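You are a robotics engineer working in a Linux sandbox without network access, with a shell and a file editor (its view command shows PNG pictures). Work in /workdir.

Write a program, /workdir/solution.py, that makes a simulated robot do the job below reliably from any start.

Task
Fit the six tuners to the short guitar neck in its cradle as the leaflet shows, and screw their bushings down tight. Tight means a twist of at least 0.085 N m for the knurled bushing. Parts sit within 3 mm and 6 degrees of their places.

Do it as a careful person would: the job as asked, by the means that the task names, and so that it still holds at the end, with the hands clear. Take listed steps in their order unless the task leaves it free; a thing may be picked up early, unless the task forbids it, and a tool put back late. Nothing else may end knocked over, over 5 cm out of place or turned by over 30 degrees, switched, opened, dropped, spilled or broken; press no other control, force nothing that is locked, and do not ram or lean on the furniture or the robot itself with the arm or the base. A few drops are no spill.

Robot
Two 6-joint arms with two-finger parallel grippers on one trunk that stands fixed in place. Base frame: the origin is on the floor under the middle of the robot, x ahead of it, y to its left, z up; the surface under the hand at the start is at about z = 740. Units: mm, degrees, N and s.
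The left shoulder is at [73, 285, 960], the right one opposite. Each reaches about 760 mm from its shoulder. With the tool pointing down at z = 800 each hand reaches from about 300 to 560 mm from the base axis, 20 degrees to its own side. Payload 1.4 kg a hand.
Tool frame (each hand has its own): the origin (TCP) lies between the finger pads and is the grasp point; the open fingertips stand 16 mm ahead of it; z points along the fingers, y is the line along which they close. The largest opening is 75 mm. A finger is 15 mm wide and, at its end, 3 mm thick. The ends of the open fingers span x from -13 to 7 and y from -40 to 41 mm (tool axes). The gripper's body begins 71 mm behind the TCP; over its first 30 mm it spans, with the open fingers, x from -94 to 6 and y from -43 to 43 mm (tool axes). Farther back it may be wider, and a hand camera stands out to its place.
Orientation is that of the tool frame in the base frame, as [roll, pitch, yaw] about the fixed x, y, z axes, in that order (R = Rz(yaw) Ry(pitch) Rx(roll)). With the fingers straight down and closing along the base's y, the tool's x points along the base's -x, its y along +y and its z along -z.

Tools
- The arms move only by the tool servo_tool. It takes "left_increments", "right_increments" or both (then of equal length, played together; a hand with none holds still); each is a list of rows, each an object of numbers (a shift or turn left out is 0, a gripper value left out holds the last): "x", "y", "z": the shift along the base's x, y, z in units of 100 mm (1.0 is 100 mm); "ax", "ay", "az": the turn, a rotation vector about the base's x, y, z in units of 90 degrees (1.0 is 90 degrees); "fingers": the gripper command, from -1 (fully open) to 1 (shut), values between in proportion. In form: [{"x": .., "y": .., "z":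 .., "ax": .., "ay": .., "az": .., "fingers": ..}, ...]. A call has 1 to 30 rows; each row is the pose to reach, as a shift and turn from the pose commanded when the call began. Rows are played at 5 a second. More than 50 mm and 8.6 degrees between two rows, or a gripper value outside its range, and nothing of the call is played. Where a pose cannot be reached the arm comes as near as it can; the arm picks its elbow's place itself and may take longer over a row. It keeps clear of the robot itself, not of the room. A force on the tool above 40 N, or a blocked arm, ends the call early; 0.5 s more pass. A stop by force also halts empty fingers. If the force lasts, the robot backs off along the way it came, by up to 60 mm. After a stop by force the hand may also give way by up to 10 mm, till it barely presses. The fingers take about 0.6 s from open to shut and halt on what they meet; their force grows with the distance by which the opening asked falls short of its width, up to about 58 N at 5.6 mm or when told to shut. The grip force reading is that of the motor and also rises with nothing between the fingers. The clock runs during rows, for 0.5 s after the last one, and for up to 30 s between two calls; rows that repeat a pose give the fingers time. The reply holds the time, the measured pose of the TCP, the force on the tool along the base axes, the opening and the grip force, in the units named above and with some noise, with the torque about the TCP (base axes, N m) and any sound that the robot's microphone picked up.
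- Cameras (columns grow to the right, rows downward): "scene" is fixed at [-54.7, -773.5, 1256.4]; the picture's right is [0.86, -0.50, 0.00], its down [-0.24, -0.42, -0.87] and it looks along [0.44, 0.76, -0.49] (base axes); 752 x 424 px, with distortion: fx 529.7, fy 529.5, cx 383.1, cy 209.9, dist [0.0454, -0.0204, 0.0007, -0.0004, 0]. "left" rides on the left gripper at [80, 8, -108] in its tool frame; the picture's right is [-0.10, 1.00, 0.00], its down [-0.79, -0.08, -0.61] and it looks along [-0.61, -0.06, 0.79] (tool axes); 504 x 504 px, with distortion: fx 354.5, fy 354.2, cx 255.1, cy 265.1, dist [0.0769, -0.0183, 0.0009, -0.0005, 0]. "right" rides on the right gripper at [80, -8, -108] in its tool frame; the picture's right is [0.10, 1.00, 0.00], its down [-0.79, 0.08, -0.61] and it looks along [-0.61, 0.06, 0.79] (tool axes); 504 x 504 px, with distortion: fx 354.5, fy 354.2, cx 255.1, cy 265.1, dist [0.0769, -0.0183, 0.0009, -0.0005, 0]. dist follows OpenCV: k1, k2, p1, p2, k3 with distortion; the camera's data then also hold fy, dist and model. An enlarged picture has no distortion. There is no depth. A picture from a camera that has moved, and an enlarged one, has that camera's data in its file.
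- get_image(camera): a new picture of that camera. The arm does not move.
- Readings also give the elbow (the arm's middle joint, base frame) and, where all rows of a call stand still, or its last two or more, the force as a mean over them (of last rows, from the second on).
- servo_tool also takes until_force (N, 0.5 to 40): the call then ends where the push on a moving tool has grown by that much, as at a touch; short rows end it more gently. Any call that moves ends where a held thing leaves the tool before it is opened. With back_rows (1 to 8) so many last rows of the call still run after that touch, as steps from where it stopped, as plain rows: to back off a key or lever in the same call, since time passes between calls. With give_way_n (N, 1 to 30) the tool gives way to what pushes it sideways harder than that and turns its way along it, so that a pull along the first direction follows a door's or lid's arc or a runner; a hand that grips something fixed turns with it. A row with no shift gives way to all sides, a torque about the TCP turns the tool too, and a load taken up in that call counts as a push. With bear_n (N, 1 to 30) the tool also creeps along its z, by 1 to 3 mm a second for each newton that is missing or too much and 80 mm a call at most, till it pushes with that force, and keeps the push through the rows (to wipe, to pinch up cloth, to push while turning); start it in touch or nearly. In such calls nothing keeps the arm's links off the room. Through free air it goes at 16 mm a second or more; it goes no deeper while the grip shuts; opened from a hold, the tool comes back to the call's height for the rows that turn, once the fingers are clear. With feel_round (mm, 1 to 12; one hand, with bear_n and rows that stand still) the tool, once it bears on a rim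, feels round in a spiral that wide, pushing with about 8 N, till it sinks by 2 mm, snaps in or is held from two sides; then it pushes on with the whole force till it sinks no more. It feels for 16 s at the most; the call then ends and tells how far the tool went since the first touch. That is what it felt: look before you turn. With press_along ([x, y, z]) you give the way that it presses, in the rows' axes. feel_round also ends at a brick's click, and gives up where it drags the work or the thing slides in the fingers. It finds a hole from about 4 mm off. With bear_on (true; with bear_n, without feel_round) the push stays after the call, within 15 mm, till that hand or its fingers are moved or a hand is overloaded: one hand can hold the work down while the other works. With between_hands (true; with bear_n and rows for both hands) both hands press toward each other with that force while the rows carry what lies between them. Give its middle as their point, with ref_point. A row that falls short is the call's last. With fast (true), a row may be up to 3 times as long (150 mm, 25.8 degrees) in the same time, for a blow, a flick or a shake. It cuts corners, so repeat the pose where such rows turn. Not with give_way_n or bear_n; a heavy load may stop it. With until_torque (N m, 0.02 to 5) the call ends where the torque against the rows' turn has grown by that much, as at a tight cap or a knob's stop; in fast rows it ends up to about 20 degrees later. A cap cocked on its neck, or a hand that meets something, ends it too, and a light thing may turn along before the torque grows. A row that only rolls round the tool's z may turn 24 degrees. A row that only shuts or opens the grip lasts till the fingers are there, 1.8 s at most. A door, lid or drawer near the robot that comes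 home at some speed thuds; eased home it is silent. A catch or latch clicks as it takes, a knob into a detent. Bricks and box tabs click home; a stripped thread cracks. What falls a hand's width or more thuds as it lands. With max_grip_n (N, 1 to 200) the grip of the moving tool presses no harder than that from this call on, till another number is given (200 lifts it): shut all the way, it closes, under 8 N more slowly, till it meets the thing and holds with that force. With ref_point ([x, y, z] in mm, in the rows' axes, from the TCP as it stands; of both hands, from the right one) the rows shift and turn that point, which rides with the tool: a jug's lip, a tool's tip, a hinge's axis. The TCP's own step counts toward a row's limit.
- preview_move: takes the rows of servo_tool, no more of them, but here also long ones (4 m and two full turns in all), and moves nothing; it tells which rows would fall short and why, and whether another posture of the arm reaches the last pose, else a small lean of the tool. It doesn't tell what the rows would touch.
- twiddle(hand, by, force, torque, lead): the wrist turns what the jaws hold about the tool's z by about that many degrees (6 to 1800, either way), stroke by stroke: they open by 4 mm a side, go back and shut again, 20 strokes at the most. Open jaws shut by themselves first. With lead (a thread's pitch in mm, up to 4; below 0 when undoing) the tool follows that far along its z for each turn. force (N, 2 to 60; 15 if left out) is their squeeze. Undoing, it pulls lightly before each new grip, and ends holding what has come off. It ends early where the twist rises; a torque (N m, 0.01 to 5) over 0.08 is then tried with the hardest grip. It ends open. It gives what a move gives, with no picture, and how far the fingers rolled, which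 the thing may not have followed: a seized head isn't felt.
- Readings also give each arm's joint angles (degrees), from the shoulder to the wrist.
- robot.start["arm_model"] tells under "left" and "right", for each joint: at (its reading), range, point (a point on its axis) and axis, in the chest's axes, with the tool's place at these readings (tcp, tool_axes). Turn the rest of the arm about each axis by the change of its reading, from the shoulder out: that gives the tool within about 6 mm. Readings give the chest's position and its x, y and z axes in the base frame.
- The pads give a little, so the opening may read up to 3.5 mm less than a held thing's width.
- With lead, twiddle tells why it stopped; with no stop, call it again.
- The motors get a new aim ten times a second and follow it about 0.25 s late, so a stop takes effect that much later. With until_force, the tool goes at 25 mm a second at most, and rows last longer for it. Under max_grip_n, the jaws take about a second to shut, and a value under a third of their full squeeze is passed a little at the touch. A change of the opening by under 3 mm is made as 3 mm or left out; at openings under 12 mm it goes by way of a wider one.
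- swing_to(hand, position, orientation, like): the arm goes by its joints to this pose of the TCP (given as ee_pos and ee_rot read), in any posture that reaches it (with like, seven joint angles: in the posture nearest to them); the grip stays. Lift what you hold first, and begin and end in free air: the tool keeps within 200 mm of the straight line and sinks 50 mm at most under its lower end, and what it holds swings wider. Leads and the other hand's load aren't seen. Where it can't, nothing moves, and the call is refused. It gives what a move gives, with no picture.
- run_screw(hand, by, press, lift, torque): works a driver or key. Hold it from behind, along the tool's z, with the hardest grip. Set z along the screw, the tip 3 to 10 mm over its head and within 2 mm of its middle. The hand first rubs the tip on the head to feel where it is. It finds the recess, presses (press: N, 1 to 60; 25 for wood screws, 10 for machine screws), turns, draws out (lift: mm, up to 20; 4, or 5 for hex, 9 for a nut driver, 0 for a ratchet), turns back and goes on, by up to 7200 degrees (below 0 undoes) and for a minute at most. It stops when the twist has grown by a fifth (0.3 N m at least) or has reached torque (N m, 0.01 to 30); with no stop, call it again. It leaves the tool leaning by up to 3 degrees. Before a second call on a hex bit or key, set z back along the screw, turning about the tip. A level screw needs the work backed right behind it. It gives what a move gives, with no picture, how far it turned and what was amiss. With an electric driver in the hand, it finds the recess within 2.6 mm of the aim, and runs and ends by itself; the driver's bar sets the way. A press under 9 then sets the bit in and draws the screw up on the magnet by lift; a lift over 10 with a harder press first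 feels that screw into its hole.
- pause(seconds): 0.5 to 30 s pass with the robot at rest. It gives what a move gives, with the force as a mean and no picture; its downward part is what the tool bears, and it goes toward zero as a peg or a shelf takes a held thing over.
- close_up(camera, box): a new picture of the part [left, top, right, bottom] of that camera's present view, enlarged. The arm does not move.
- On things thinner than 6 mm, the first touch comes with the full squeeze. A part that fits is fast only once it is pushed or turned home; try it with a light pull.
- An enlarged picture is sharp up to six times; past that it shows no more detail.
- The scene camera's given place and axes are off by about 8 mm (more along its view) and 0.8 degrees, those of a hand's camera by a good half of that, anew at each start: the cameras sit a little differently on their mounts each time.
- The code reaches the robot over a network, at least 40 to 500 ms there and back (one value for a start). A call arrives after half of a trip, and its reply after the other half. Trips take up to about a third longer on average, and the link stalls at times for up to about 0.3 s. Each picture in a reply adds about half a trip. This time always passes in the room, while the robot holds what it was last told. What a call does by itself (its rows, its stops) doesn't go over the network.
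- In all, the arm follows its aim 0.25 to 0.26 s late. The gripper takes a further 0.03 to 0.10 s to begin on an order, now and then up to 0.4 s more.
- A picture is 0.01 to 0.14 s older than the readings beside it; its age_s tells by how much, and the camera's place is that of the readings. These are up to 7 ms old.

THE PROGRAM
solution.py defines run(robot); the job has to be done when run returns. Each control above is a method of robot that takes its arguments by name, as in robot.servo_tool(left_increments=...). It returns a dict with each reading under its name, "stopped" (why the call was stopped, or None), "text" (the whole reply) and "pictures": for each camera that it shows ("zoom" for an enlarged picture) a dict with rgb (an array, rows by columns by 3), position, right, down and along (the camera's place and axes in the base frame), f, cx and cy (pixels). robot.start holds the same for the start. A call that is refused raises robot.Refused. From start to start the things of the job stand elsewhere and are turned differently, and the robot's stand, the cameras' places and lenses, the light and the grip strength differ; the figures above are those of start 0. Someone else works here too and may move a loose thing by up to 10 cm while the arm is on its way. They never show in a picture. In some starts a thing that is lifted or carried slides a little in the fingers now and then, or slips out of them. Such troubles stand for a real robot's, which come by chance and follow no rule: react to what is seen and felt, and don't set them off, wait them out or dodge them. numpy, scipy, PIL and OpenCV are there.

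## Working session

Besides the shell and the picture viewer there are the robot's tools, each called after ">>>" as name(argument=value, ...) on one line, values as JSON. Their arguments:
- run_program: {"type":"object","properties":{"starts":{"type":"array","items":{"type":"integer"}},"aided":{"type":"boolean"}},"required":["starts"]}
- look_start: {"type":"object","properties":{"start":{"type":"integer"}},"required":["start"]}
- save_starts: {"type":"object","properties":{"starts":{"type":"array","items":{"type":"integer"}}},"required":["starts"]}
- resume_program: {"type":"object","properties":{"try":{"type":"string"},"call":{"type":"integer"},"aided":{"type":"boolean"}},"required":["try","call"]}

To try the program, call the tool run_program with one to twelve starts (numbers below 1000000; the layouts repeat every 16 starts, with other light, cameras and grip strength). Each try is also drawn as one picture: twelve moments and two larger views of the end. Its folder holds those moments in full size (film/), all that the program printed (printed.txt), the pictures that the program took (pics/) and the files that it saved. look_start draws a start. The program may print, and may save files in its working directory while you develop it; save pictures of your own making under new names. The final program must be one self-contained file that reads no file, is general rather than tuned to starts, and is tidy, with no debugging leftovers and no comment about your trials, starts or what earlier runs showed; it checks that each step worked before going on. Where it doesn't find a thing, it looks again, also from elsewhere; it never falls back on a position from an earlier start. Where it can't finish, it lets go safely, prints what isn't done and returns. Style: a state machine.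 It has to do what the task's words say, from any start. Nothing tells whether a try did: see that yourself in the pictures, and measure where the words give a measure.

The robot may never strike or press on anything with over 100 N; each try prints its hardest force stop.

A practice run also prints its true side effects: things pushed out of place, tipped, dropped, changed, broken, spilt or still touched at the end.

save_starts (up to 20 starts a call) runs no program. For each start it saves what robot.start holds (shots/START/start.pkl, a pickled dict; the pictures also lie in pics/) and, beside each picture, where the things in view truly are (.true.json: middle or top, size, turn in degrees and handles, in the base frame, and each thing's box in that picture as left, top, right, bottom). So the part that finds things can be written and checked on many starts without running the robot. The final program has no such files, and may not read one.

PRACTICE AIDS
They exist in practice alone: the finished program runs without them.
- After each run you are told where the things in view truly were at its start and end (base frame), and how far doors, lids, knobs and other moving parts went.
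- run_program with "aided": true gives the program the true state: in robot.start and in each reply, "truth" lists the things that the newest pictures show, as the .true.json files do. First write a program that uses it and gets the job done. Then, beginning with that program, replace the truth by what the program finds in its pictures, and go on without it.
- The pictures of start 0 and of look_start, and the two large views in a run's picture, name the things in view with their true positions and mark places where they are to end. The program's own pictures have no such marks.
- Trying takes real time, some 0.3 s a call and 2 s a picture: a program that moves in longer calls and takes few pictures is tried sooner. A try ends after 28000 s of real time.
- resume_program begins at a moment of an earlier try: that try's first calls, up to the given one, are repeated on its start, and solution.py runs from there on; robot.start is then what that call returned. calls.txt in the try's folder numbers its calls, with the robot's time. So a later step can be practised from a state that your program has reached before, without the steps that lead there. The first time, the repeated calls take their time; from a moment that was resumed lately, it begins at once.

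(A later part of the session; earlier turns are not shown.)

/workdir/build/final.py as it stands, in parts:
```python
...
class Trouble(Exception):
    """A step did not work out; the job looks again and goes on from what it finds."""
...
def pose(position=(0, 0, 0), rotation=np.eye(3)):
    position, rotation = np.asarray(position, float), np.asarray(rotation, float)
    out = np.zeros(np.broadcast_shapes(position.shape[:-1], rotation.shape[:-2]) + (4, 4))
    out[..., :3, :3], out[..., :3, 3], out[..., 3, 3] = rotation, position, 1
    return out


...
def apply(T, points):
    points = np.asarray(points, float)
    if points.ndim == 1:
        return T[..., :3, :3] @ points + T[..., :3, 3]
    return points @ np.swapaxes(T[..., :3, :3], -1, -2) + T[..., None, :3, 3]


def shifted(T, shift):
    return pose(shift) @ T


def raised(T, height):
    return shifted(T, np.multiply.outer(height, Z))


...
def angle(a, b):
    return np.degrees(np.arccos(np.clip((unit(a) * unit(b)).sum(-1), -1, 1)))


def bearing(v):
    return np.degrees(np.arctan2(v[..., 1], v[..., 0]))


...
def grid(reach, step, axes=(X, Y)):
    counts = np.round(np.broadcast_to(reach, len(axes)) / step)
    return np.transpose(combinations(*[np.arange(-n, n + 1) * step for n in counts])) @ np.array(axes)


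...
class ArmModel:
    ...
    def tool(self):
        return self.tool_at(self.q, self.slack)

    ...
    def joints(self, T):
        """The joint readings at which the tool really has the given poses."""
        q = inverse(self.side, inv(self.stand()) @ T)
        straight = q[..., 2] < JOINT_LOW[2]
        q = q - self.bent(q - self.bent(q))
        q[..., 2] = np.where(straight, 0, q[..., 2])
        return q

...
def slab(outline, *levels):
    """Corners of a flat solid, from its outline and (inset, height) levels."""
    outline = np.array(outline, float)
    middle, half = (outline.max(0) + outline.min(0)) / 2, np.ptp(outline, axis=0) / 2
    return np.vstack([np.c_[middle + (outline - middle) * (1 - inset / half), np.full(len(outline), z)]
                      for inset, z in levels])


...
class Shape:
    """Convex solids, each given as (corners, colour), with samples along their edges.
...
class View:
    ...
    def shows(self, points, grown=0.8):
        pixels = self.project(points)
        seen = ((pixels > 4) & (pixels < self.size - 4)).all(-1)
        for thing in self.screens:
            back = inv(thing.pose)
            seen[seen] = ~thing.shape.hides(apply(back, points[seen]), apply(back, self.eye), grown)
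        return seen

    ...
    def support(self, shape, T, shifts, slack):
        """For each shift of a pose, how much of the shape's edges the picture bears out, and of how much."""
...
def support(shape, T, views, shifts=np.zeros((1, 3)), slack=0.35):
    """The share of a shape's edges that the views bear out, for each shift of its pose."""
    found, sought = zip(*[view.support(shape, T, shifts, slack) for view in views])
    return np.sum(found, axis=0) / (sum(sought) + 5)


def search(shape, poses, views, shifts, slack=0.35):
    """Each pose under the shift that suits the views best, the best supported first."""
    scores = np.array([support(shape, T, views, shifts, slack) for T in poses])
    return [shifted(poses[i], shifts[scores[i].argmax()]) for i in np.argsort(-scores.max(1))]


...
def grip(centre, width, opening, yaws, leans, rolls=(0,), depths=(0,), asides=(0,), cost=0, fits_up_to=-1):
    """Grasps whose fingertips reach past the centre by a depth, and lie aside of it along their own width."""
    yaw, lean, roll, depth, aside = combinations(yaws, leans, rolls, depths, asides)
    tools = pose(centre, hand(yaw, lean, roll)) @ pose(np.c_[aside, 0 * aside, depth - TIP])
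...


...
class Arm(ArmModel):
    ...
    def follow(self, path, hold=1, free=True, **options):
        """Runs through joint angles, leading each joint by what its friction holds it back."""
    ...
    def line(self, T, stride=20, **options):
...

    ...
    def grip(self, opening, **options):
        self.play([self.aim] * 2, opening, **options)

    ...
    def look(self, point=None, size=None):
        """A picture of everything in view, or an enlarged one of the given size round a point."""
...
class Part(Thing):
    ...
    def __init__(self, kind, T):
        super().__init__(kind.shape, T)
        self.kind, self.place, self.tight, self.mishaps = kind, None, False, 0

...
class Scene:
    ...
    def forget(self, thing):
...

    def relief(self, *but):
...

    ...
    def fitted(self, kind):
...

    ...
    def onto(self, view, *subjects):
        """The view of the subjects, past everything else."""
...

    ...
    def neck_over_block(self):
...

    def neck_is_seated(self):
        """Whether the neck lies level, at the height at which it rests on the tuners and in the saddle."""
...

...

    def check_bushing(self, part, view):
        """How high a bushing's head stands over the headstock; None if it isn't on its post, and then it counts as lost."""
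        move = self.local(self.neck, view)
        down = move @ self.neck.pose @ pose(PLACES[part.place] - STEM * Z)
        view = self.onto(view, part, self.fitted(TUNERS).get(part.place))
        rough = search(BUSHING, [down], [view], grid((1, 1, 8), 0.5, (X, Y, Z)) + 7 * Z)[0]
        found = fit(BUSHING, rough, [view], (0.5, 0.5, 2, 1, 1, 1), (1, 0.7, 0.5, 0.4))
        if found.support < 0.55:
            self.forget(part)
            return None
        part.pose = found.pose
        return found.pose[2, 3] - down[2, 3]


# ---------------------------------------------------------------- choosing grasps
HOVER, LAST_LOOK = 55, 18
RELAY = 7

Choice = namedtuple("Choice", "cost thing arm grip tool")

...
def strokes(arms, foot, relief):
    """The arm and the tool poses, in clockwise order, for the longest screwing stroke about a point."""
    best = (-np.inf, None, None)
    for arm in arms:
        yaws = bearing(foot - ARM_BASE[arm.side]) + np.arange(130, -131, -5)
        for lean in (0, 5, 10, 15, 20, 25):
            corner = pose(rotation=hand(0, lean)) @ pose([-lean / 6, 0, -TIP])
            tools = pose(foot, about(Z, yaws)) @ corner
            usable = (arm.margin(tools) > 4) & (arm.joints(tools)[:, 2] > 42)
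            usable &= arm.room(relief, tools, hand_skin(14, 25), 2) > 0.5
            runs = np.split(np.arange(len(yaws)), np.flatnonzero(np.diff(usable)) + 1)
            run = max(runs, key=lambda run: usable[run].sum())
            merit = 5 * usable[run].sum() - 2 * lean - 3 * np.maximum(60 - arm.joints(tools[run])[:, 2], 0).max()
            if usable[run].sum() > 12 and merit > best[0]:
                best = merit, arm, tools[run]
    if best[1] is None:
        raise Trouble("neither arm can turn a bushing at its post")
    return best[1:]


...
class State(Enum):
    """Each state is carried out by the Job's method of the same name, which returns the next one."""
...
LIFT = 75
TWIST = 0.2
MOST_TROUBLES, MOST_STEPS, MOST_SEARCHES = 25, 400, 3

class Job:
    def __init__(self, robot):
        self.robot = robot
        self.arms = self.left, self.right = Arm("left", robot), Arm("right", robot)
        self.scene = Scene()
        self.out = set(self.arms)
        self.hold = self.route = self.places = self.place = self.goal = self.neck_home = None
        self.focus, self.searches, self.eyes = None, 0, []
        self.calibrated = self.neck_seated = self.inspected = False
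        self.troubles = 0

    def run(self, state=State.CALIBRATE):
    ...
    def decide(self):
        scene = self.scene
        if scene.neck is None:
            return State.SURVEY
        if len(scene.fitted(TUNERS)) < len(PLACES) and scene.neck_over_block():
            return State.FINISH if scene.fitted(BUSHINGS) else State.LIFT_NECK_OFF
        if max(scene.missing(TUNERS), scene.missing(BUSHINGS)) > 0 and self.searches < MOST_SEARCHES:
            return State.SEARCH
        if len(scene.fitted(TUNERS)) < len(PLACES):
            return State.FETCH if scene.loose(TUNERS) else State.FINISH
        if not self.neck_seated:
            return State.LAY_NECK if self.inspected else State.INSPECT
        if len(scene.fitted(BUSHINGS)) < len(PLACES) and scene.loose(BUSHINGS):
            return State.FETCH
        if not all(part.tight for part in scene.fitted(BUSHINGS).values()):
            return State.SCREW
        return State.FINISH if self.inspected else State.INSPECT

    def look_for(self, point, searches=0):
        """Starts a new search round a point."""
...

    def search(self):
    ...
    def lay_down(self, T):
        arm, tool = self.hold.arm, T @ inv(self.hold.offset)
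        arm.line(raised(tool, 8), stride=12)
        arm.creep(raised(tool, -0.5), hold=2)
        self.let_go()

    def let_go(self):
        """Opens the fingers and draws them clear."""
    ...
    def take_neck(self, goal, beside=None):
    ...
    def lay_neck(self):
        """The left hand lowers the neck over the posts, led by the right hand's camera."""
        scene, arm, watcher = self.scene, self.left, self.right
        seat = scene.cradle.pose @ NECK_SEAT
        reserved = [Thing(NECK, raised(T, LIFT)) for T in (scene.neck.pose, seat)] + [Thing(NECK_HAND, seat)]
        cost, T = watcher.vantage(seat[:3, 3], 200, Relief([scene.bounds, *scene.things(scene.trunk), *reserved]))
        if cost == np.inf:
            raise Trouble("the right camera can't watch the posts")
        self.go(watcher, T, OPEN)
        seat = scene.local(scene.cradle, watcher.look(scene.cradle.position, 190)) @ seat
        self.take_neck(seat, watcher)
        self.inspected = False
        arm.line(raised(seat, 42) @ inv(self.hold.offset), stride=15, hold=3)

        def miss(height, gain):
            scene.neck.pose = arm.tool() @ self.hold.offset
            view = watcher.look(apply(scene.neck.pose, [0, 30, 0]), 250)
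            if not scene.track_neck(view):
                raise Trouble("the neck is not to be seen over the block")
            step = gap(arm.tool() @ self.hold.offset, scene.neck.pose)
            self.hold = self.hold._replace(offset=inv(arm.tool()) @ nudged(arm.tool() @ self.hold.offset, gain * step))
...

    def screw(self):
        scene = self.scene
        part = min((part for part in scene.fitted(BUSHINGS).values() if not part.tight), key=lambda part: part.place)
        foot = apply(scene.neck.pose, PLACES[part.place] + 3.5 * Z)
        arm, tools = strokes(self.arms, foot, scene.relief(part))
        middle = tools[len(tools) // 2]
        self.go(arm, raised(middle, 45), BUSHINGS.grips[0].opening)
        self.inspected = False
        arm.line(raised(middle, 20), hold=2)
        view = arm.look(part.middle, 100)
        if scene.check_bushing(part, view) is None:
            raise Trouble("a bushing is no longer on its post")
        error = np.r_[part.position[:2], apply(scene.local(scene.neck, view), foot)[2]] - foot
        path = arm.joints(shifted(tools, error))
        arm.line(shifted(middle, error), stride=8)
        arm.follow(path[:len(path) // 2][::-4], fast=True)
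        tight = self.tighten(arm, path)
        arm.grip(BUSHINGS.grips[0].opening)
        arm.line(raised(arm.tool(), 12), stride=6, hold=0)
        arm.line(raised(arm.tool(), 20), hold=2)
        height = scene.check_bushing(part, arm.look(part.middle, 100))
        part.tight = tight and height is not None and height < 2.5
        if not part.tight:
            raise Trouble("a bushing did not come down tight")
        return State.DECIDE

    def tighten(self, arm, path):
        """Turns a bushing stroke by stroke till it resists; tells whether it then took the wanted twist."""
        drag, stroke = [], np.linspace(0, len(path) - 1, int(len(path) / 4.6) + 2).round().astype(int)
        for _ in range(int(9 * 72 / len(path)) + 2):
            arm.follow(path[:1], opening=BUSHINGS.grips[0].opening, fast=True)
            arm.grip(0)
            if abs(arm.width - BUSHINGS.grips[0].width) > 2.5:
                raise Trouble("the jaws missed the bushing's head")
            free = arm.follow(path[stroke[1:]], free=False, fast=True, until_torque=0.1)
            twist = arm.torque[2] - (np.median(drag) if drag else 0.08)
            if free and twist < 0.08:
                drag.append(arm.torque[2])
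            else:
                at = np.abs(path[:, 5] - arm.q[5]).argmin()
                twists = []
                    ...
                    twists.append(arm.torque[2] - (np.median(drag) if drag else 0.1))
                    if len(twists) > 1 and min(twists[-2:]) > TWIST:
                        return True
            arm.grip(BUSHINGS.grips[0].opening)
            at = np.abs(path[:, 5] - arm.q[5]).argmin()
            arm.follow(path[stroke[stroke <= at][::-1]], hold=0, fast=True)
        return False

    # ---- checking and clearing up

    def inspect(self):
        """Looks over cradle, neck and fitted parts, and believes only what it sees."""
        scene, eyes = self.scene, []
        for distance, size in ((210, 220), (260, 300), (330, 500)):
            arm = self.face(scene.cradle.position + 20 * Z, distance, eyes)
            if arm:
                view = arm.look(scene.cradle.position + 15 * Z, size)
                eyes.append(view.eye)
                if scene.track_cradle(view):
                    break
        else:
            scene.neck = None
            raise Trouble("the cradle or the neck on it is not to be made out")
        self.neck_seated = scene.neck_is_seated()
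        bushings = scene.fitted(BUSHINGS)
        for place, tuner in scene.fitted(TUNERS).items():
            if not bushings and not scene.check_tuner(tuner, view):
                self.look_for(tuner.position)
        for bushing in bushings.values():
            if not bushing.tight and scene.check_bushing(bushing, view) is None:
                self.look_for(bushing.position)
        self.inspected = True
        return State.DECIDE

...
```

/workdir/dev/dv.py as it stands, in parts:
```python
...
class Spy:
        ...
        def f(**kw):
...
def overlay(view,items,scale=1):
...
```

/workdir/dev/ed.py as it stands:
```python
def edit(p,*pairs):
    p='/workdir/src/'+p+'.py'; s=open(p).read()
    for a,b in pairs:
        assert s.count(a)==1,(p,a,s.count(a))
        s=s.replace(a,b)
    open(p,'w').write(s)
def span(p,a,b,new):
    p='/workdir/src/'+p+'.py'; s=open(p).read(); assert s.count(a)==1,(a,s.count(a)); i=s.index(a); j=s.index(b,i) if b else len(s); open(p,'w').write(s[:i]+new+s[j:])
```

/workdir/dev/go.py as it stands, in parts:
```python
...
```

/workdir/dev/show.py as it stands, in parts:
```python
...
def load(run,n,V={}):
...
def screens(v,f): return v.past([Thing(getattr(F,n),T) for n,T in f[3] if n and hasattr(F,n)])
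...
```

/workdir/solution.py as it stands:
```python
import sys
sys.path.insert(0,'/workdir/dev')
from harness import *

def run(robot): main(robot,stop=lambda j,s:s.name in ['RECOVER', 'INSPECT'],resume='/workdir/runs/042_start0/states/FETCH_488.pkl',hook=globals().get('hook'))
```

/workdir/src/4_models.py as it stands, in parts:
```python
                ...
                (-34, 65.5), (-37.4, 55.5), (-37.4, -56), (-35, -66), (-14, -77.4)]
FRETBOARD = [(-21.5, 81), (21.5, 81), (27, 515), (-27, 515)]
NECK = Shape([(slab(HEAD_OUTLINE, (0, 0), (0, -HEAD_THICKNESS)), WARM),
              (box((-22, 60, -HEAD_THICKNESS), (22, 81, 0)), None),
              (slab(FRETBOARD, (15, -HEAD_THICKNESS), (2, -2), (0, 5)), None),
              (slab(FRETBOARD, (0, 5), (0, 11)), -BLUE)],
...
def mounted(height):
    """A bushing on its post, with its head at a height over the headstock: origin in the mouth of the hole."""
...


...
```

View /workdir/tmp/a.png

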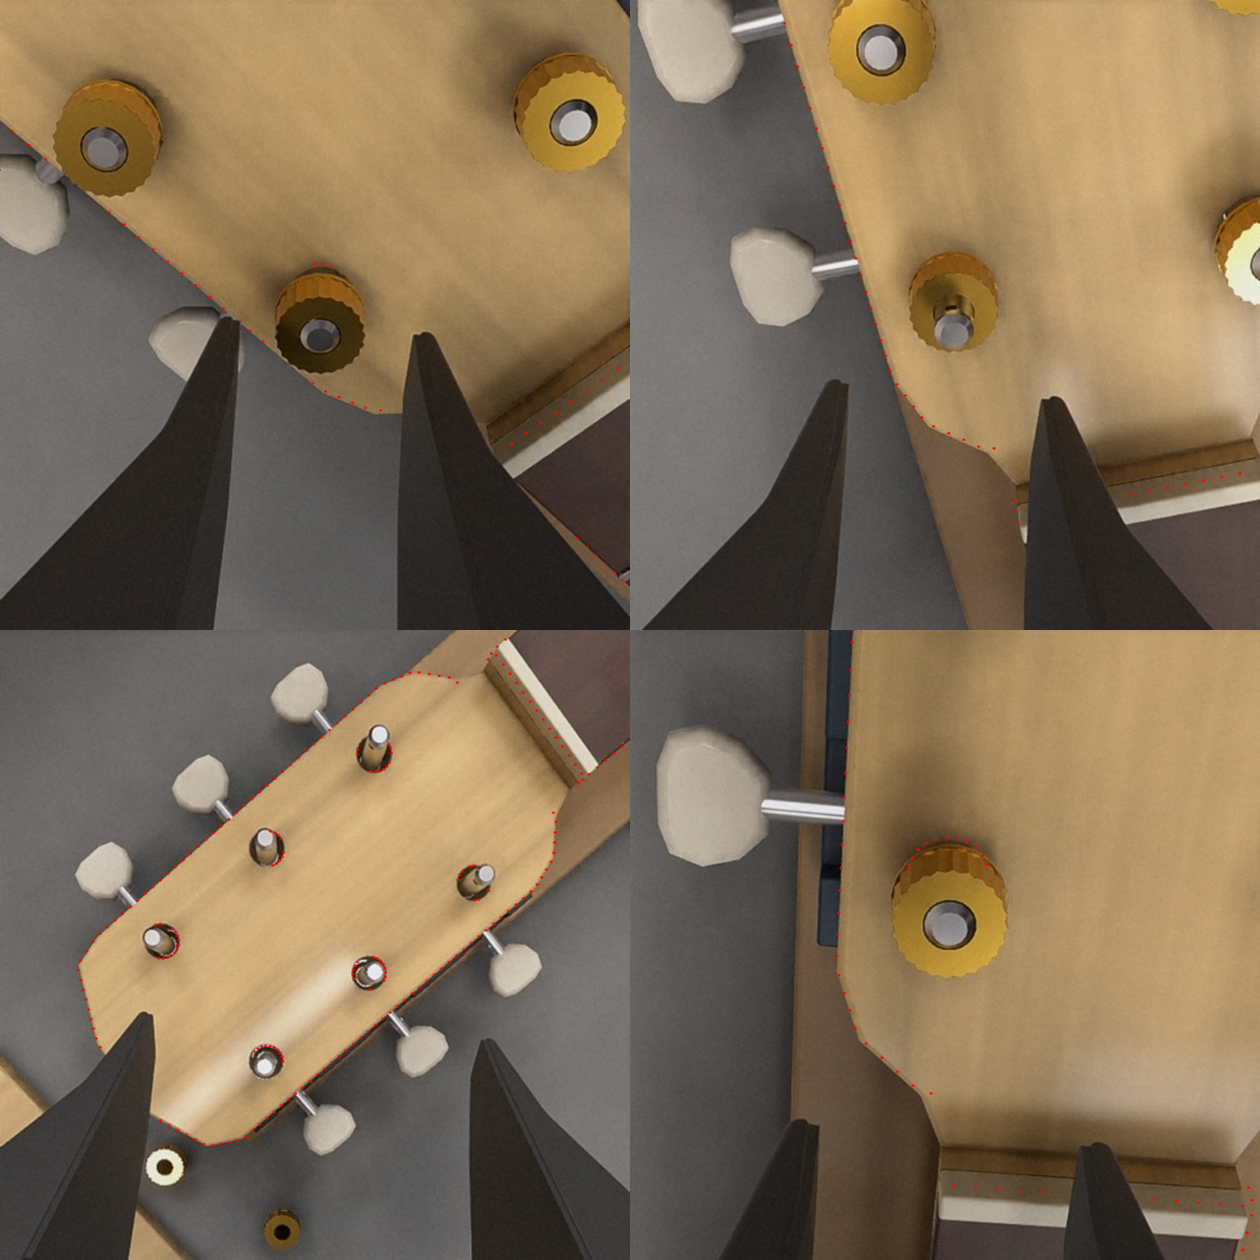

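```bash
cd /workdir/dev; cat > t3.py <<'E'
from show import *
from scipy.optimize import minimize
HEADONLY=Shape([(NECK.solids[0],WARM)]+[(s,None) for s in NECK.solids[1:]],2,[m for p in PLACES for m in rim(p,5.1,1,BRIGHT)])
data=[]
for run,ns in (('041_start0',(3,6,10,13,15,16)),('042_start0',(5,13,25,36,42,47)),('044_start0',(4,5,8,9))):
    for n in ns:
        v=load(run,n); f=[f for f in v.d['fits'] if f[0]=='NECK'][0]; v=screens(v,f)
        g=fit(HEADONLY,f[1],[v],(4,4,1,.3,.3,1),(4,3,2,1,.7,.5,.5))
        if v.shows(apply(g.pose,np.array([[0,83,12.],[15,83,12],[-15,83,12]]))).any():
            data.append((v,g.pose)); print(run,n,round(g.support,2),gap(f[1],g.pose),'ang',angle(v.eye-g.pose[:3,3],Z).round(),bearing(v.eye-g.pose[:3,3]).round())
def nut(p): return Shape([(box((-p[0],p[1],p[3]),(p[0],p[2],p[4])),BLUE),(slab([(-21.5,83),(21.5,83),(27,515),(-27,515)],(0,5),(0,11)),None)],1)
def sc(p,sl=0.35):
    S=nut(p); return -np.mean([support(S,T,[v],slack=sl)[0] for v,T in data])
p=np.array([22,80.5,85.5,5.5,13.5])
for it in range(4):
    for i in range(5):
        c=[p+np.eye(5)[i]*d for d in np.arange(-2,2.1,.25)]; s=[sc(x) for x in c]; p=c[int(np.argmin(s))]
    print(p,min(s))
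ims=[overlay(v,[(nut(p),T)],1) for v,T in data[-6:]]
cv2.imwrite('/workdir/tmp/a.png',cv2.resize(np.vstack([np.hstack(ims[:3]),np.hstack(ims[3:])]),None,fx=.85,fy=.85))
E
python3 t3.py
```

```text
041_start0 3 0.71 [-0.02 -0.07  0.25 -0.07  0.09  0.03] ang 11.0 -53.0
041_start0 6 0.74 [ 0.01 -0.06  0.22 -0.05  0.03  0.  ] ang 11.0 -58.0
041_start0 10 0.72 [ 0.09 -0.15  0.55 -0.07  0.01  0.03] ang 11.0 -61.0
041_start0 13 0.71 [ 0.02 -0.12  0.55 -0.07  0.06  0.07] ang 10.0 -57.0
041_start0 15 0.75 [-0.04 -0.08  0.84 -0.05  0.04  0.05] ang 10.0 -58.0
041_start0 16 0.71 [-0.06 -0.07  0.57 -0.13  0.03  0.07] ang 9.0 -58.0
042_start0 36 0.7 [ 0.02 -0.07  0.17  0.02 -0.   -0.02] ang 16.0 -52.0
042_start0 42 0.55 [ 0.07 -1.39  0.05  0.01 -0.01  0.  ] ang 16.0 -50.0
044_start0 4 0.79 [-0.05 -1.6   0.3   0.01  0.   -0.17] ang 11.0 114.0
044_start0 5 0.58 [ 0.05 -0.63  0.11 -0.   -0.   -0.14] ang 8.0 115.0
044_start0 8 0.79 [ 0.16 -1.08 -0.04 -0.01  0.    0.06] ang 15.0 -151.0
044_start0 9 0.68 [ 0.05 -0.99 -0.04 -0.    0.   -0.13] ang 13.0 -78.0
[21.75 81.5  84.25  6.   13.25] -0.7525619057976263
[21.5  81.25 84.5   6.25 13.25] -0.7981951932154053
[21.25 81.25 84.5   6.25 13.25] -0.7994138019700077
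[21.25 81.25 84.5   6.25 13.25] -0.7994138019700077
```

View /workdir/tmp/a.png

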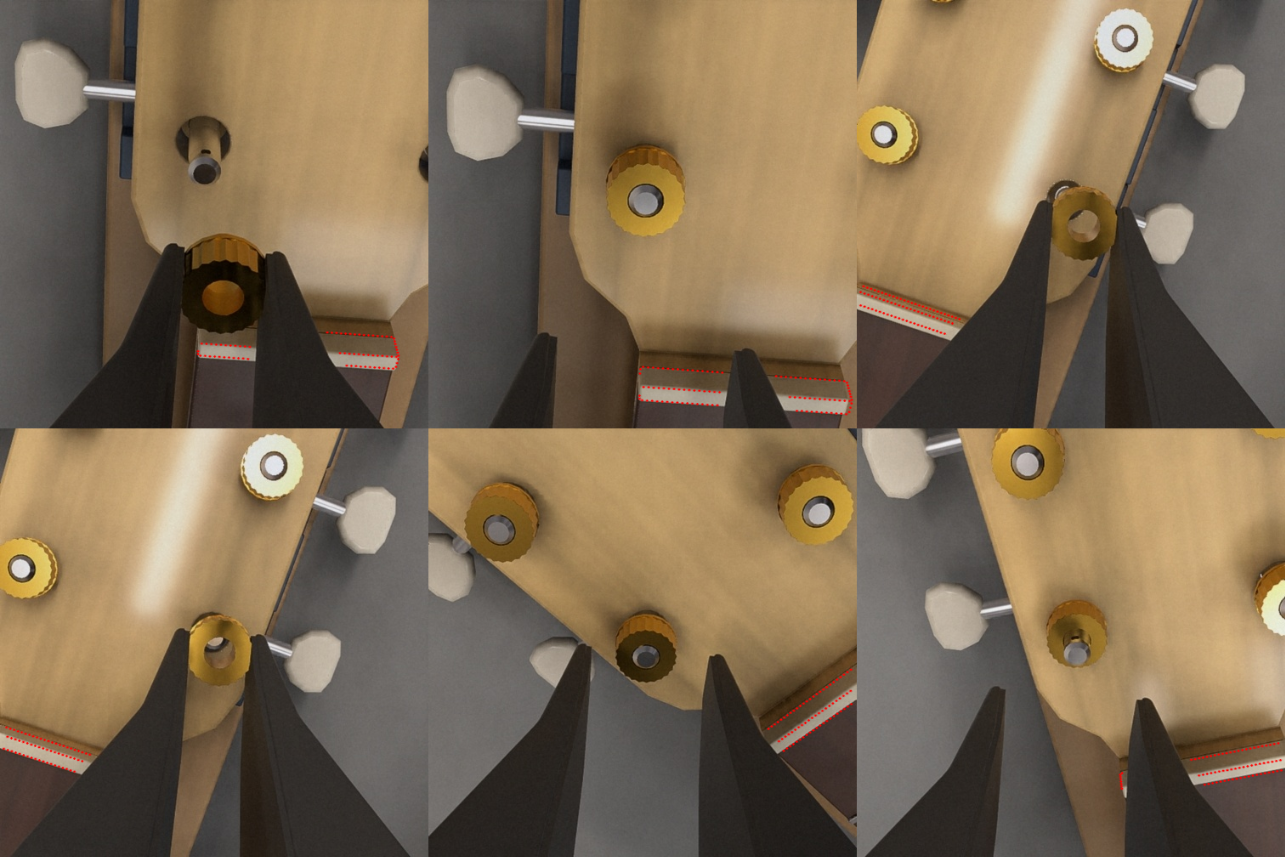

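```bash
cd /workdir/dev; python3 - <<'E'
from ed import *
edit('4_models',('FRETBOARD = [(-21.5, 81), (21.5, 81), (27, 515), (-27, 515)]','FRETBOARD = [(-21.5, 83), (21.5, 83), (27, 515), (-27, 515)]'),
('''              (box((-22, 60, -HEAD_THICKNESS), (22, 81, 0)), None),
''','''              (box((-22, 60, -HEAD_THICKNESS), (22, 83, 0)), None), (box((-22, 81, 0), (22, 85.5, 13.3)), None),
'''))
span('7_scene','    def check_bushing(self, part, view):',None,'''    def check_bushing(self, part, view):
        """How high a bushing's head stands over the headstock; None if it isn't on its post, and then it counts as lost."""
        hole, fits = self.neck.pose @ pose(PLACES[part.place]), {}
        views = [self.onto(view, part, self.fitted(TUNERS).get(part.place))]
        for height in (1, 3, 5, 7):
            rough = search(mounted(height), [hole], views, grid(4, 0.5))[0]
            fits[height] = fit(mounted(height), rough, views, (2, 2, 0.2, 1, 1, 0.01), (0.7, 0.5, 0.4))
        height = max(fits, key=lambda height: fits[height].support)
        if fits[height].support < 0.68:
            self.forget(part)
            return None
        part.pose = raised(fits[height].pose, height - STEM)
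        return height
''')
edit('7_scene',("self.kind, self.place, self.tight, self.mishaps = kind, None, False, 0","self.kind, self.place, self.mishaps = kind, None, 0\n        self.turned, self.tight = 0, False"))
edit('9_job',("TWIST = 0.2\n","TWIST, THREAD = 0.1, 6 * 360\n"))
span('9_job','    def screw(self):','    # ---- checking and clearing up','''    def screw(self):
        scene = self.scene
        part = min((part for part in scene.fitted(BUSHINGS).values() if not part.tight), key=lambda part: part.mishaps)
        part.mishaps, self.inspected = part.mishaps + 1, False
        foot = apply(scene.neck.pose, PLACES[part.place] + 3.5 * Z)
        arm, tools = strokes(self.arms, foot, scene.relief(part))
        middle = tools[len(tools) // 2]
        self.go(arm, raised(middle, 45), BUSHINGS.grips[0].opening)
        arm.line(raised(middle, 20), hold=2)
        if scene.check_bushing(part, arm.look(part.middle, 100)) is None:
            self.look_for(foot)
            raise Trouble("a bushing is no longer on its post")
        error = (part.position - foot) * [1, 1, 0]
        arm.line(shifted(middle, error), stride=8)
        self.tighten(part, arm, arm.joints(shifted(tools, error)))
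        arm.grip(BUSHINGS.grips[0].opening)
        arm.line(raised(arm.tool(), 12), stride=6, hold=0)
        arm.line(raised(arm.tool(), 20), hold=2)
        height = scene.check_bushing(part, arm.look(part.middle, 100))
        part.tight = height is not None and (height < 4 or part.turned > 0.85 * THREAD)
        if not part.tight:
            raise Trouble("a bushing did not come all the way down")
        return State.DECIDE

    def tighten(self, part, arm, path):
        """Turns a bushing stroke by stroke, slower toward the end, till it has twice resisted the wanted twist."""
        grip_, resisted = BUSHINGS.grips[0], False

        def reached():
            return np.abs(path[:, 5] - arm.q[5]).argmin()

        for _ in range(int(1.5 * THREAD / STROKE_STEP / len(path)) + 1):
            arm.follow([*path[reached():0:-4], path[0]], fast=True)
            arm.grip(0)
            if abs(arm.width - grip_.width) > 2.5:
                raise Trouble("the jaws missed the bushing's head")
            while (start := reached()) < len(path) - 4:
                if resisted:
                    rest = np.linspace(path[start], path[start + 4], 11)[1:]
                    free = arm.follow(rest, free=False, until_torque=1.2 * TWIST)
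                elif part.turned + STROKE_STEP * len(path) < 0.92 * THREAD:
                    free = arm.follow(path[:start:-4][::-1], free=False, until_torque=TWIST, fast=True)
                else:
                    free = arm.follow(path[start + 1:], free=False, until_torque=TWIST)
                part.turned += STROKE_STEP * (reached() - start)
                if resisted and not free:
                    return
                resisted = not free
            arm.grip(grip_.opening)
        raise Trouble("a bushing turns on and on without drawing tight")

''')
edit('8_planning',("RELAY = 7\n","RELAY = 7\nSTROKE_STEP = 5\n"),("np.arange(130, -131, -5)","np.arange(130, -131, -STROKE_STEP)"))
edit('9_job',('''        if not self.neck_seated:
            return State.LAY_NECK if self.inspected else State.INSPECT''','''        if not self.neck_seated:
            return State.LAY_NECK if self.inspected else State.INSPECT'''),
('''        scene, arm, watcher = self.scene, self.left, self.right
        seat = scene.cradle.pose @ NECK_SEAT
''','''        scene, arm, watcher = self.scene, self.left, self.right
        seat = scene.cradle.pose @ NECK_SEAT
        self.troubles += 3 * scene.neck_over_block()
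'''))
E
grep -n "mishaps" ../src/*.py | cut -c1-150; cd ..; python3 dev/go.py RECOVER,FINISH 044_start0:513 '
def hook(j,s):
    for p in j.scene.parts: p.turned=0
'
```

```text
../src/7_scene.py:15:        self.kind, self.place, self.mishaps = kind, None, 0
../src/8_planning.py:132:            costs = surcharge[:, None] + grip_.costs + onward + 2 * part.mishaps
../src/9_job.py:312:            part.mishaps += 1
../src/9_job.py:393:        part = min((part for part in scene.fitted(BUSHINGS).values() if not part.tight), key=lambda part: part.mishaps)
../src/9_job.py:394:        part.mishaps, self.inspected = part.mishaps + 1, False
../src/9_job.py:470:        if self.holding() and isinstance(self.hold.thing, Part) and self.hold.thing.mishaps < 2:
../src/9_job.py:471:            self.hold.thing.mishaps += 1
/workdir/runs/044_start0/states/SCREW_513.pkl
```

```bash
cd /workdir/dev; python3 - <<'E'
from ed import *
edit('9_job',('''        self.troubles += 3 * scene.neck_over_block()
''',''),
('''        self.let_go()
        scene.neck.pose = seat
''','''        self.let_go()
        scene.neck.pose, self.neck_seated = seat, True
'''),
('''        self.take_neck(seat, watcher)
        self.inspected = False
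''','''        self.inspected = False
        self.take_neck(seat, watcher)
'''),
('''        self.neck_seated = scene.neck_is_seated()
        bushings = scene.fitted(BUSHINGS)
''','''        bushings, laid = scene.fitted(BUSHINGS), self.neck_seated
        self.neck_seated = bool(bushings) or scene.neck_is_seated()
        if laid and not self.neck_seated:
            raise Trouble("the neck does not lie in its seat")
'''))
E
cd ..; python3 dev/go.py RECOVER,FINISH 044_start0:513 '
def hook(j,s):
    for p in j.scene.parts: p.turned=0
'
```

```text
/workdir/runs/044_start0/states/SCREW_513.pkl
```

>>> resume_program(try="044_start0", call=513, aided=true)

```text
start 0: the program ran to its end; ended at 1500 s after 297 calls; force stops 0; side effects: none; picture: runs/045_start0/film.png
truly, at the start (base frame, mm): short guitar neck middle [472.0, 124.0, 753.0], turned -88.0 degrees; sealed tuner middle [332.0, -445.0, 760.0], turned -9.0 degrees; sealed tuner middle [625.0, -275.0, 760.0], turned -54.0 degrees; sealed tuner middle [337.0, -310.0, 769.0], turned 180.0 degrees; sealed tuner middle [397.0, -320.0, 769.0], turned -163.0 degrees; sealed tuner middle [207.0, -170.0, 760.0], turned -8.0 degrees; sealed tuner middle [526.0, -226.0, 760.0], turned -2.0 degrees; knurled bushing middle [215.0, -1.0, 746.0], turned -2.0 degrees; knurled bushing middle [347.0, -204.0, 746.0], turned 155.0 degrees; knurled bushing middle [331.0, -257.0, 755.0], turned -41.0 degrees; knurled bushing middle [396.0, -188.0, 746.0], turned -160.0 degrees; knurled bushing middle [525.0, -289.0, 746.0], turned -42.0 degrees; tuner board middle [357.0, -285.0, 749.0], turned -90.0 degrees; neck cradle middle [317.0, 120.0, 765.0], turned -90.0 degrees; red patch lead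 middle [439.0, -567.0, 743.0]; tuner leaflet middle [663.0, -21.0, 873.0], turned -93.0 degrees
truly, at the end (base frame, mm): short guitar neck middle [317.0, 113.0, 790.0], turned -90.0 degrees; sealed tuner middle [278.0, -146.0, 785.0], turned 86.0 degrees; sealed tuner middle [356.0, -63.0, 785.0], turned -94.0 degrees; sealed tuner middle [356.0, -105.0, 785.0], turned -94.0 degrees; sealed tuner middle [356.0, -147.0, 785.0], turned -94.0 degrees; sealed tuner middle [278.0, -104.0, 785.0], turned 86.0 degrees; sealed tuner middle [278.0, -61.0, 785.0], turned 86.0 degrees; knurled bushing middle [341.0, -104.0, 792.0], turned -7.0 degrees; knurled bushing middle [293.0, -63.0, 792.0], turned -174.0 degrees; knurled bushing middle [293.0, -105.0, 792.0], turned -152.0 degrees; knurled bushing middle [293.0, -147.0, 792.0], turned 16.0 degrees; knurled bushing middle [341.0, -146.0, 792.0], turned -133.0 degrees; knurled bushing middle [341.0, -62.0, 792.0], turned -79.0 degrees; tuner board middle [357.0, -285.0, 749.0], turned -90.0 degrees; neck cradle middle [317.0, 121.0, 765.0], turned -90.0 degrees; carton middle [317.0, 610.0, 750.0], turned 0.0 degrees
truly, parts that move: shipping box right front ear turns from 90 (shut) to 0 (open) degrees: -0 at the start, -0 to -0 on the way, -0 at the end
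[810 t=1500 real=1606 pics=13]
```

```bash
cd /workdir; grep -v "examine\|^  hold\|turn True q6 1[01]" runs/045_start0/log.txt | cut -c1-170 | head -90
```

```text
== SCREW [513 t=783 real=0 pics=0]
  strokes right 245 lean 0 q3min 109
  check_bushing 7 v0  [ 339.8 -147.1  792.7] t0.4 b0 | bush[341, -147, 798] y-117 t0
   [557] servo_tool stopped=stopped in row 6 (right hand): the torque grew by the amount asked; the commanded pose is now the measured one | 
    turn False q6 -85 lag 0.00 err [0. 0. 0.] F [1.4 3.8 2.1] M [-0.09 -0.03 -0.17]
   [558] servo_tool stopped=stopped in row 4 (right hand): the torque grew by the amount asked; the commanded pose is now the measured one | 
    turn False q6 -83 lag 0.00 err [0. 0. 0.] F [3.2 3.3 1.6] M [-0.16  0.15 -0.12]
  check_bushing 1 v1  [ 342.3 -148.2  786.7] t0.2 b0 | bush[341, -147, 792] y-134 t0
== SCREW [562 t=902 real=202 pics=2]
  strokes right 245 lean 0 q3min 120
  check_bushing 7 v2  [ 292.6 -147.4  792.8] t0.4 b0 | bush[293, -147, 798] y33 t0
   [606] servo_tool stopped=stopped in row 7 (right hand): the torque grew by the amount asked; the commanded pose is now the measured one | 
    turn False q6 -85 lag 0.00 err [0. 0. 0.] F [1.5 2.2 0.7] M [ 0.03 -0.18 -0.13]
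   [607] servo_tool stopped=stopped in row 4 (right hand): the torque grew by the amount asked; the commanded pose is now the measured one | 
    turn False q6 -81 lag 0.00 err [0. 0. 0.] F [-0.2  1.   0.3] M [-0.07  0.03 -0.04]
  check_bushing 1 v3  [ 293.8 -147.7  786.8] t0.2 b0 | bush[293, -147, 792] y16 t0
== SCREW [611 t=1019 real=440 pics=4]
  strokes right 240 lean 0 q3min 94
  check_bushing 7 v4  [340.9 -63.3 792.5] t0.3 b0 | bush[341, -63, 798] y-58 t0
   [655] servo_tool stopped=stopped in row 15 (right hand): the torque grew by the amount asked; the commanded pose is now the measured one | 
    turn False q6 -46 lag 0.00 err [0. 0. 0.] F [ 0.5  1.7 -0.3] M [ 0.02 -0.17 -0.16]
   [656] servo_tool stopped=stopped in row 6 (right hand): the torque grew by the amount asked; the commanded pose is now the measured one | 
    turn False q6 -38 lag 0.00 err [0. 0. 0.] F [0.6 1.3 0.3] M [-0.01 -0.11  0.01]
  check_bushing 1 v5  [340.9 -64.  786.5] t0.2 b0 | bush[341, -62, 792] y-80 t0
== SCREW [660 t=1142 real=760 pics=6]
  strokes right 245 lean 0 q3min 113
  check_bushing 7 v6  [ 291.9 -105.2  792.6] t0.3 b0 | bush[293, -104, 798] y-132 t0
   [704] servo_tool stopped=stopped in row 7 (right hand): the torque grew by the amount asked; the commanded pose is now the measured one | 
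    turn False q6 -80 lag 0.00 err [0. 0. 0.] F [1.8 3.4 0.8] M [ 0.04 -0.18 -0.14]
   [705] servo_tool stopped=stopped in row 5 (right hand): the torque grew by the amount asked; the commanded pose is now the measured one | 
    turn False q6 -75 lag 0.00 err [0. 0. 0.] F [ 0.1  0.8 -0.1] M [-0.05 -0.02 -0.06]
  check_bushing 1 v7  [ 294.2 -106.2  786.6] t0.1 b0 | bush[293, -105, 792] y-152 t0
== SCREW [709 t=1259 real=1041 pics=8]
  strokes right 245 lean 0 q3min 102
  check_bushing 7 v8  [ 340.3 -105.   792.6] t0.4 b0 | bush[341, -105, 798] y14 t0
   [753] servo_tool stopped=stopped in row 5 (right hand): the torque grew by the amount asked; the commanded pose is now the measured one | 
    turn False q6 -93 lag 0.00 err [0. 0. 0.] F [2.6 1.7 1.1] M [ 0.16  0.04 -0.15]
   [754] servo_tool stopped=stopped in row 4 (right hand): the torque grew by the amount asked; the commanded pose is now the measured one | 
    turn False q6 -87 lag 0.00 err [0. 0. 0.] F [1.4 1.6 1.7] M [ 0.12 -0.02 -0.01]
  check_bushing 1 v9  [ 341.9 -104.7  786.6] t0.2 b0 | bush[341, -104, 792] y-7 t0
== SCREW [758 t=1378 real=1317 pics=10]
  strokes right 245 lean 0 q3min 105
  check_bushing 7 v10  [292.1 -63.7 792.5] t0.3 b0 | bush[293, -62, 798] y-162 t0
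   [802] servo_tool stopped=stopped in row 3 (right hand): the torque grew by the amount asked; the commanded pose is now the measured one | 
    turn False q6 -103 lag 0.00 err [0. 0. 0.] F [1.3 2.6 2.6] M [ 0.05  0.   -0.12]
   [803] servo_tool stopped=stopped in row 5 (right hand): the torque grew by the amount asked; the commanded pose is now the measured one | 
    turn False q6 -95 lag 0.00 err [0. 0. 0.] F [1.6 2.3 2.8] M [-0.08  0.08 -0.04]
  check_bushing 1 v11  [294.7 -63.5 786.5] t0.3 b0 | bush[293, -63, 792] y-174 t0
== INSPECT [807 t=1496 real=1601 pics=12]
  track NECK True v12 N0.76 [ 317.8 -105.   789.2] t3.2 b-0 moved [ 1.6 -0.1 -1.5  0.8  3.1 -0.3]
== FINISH [810 t=1500 real=1606 pics=13]
END [810 t=1500 real=1606 pics=13]
```

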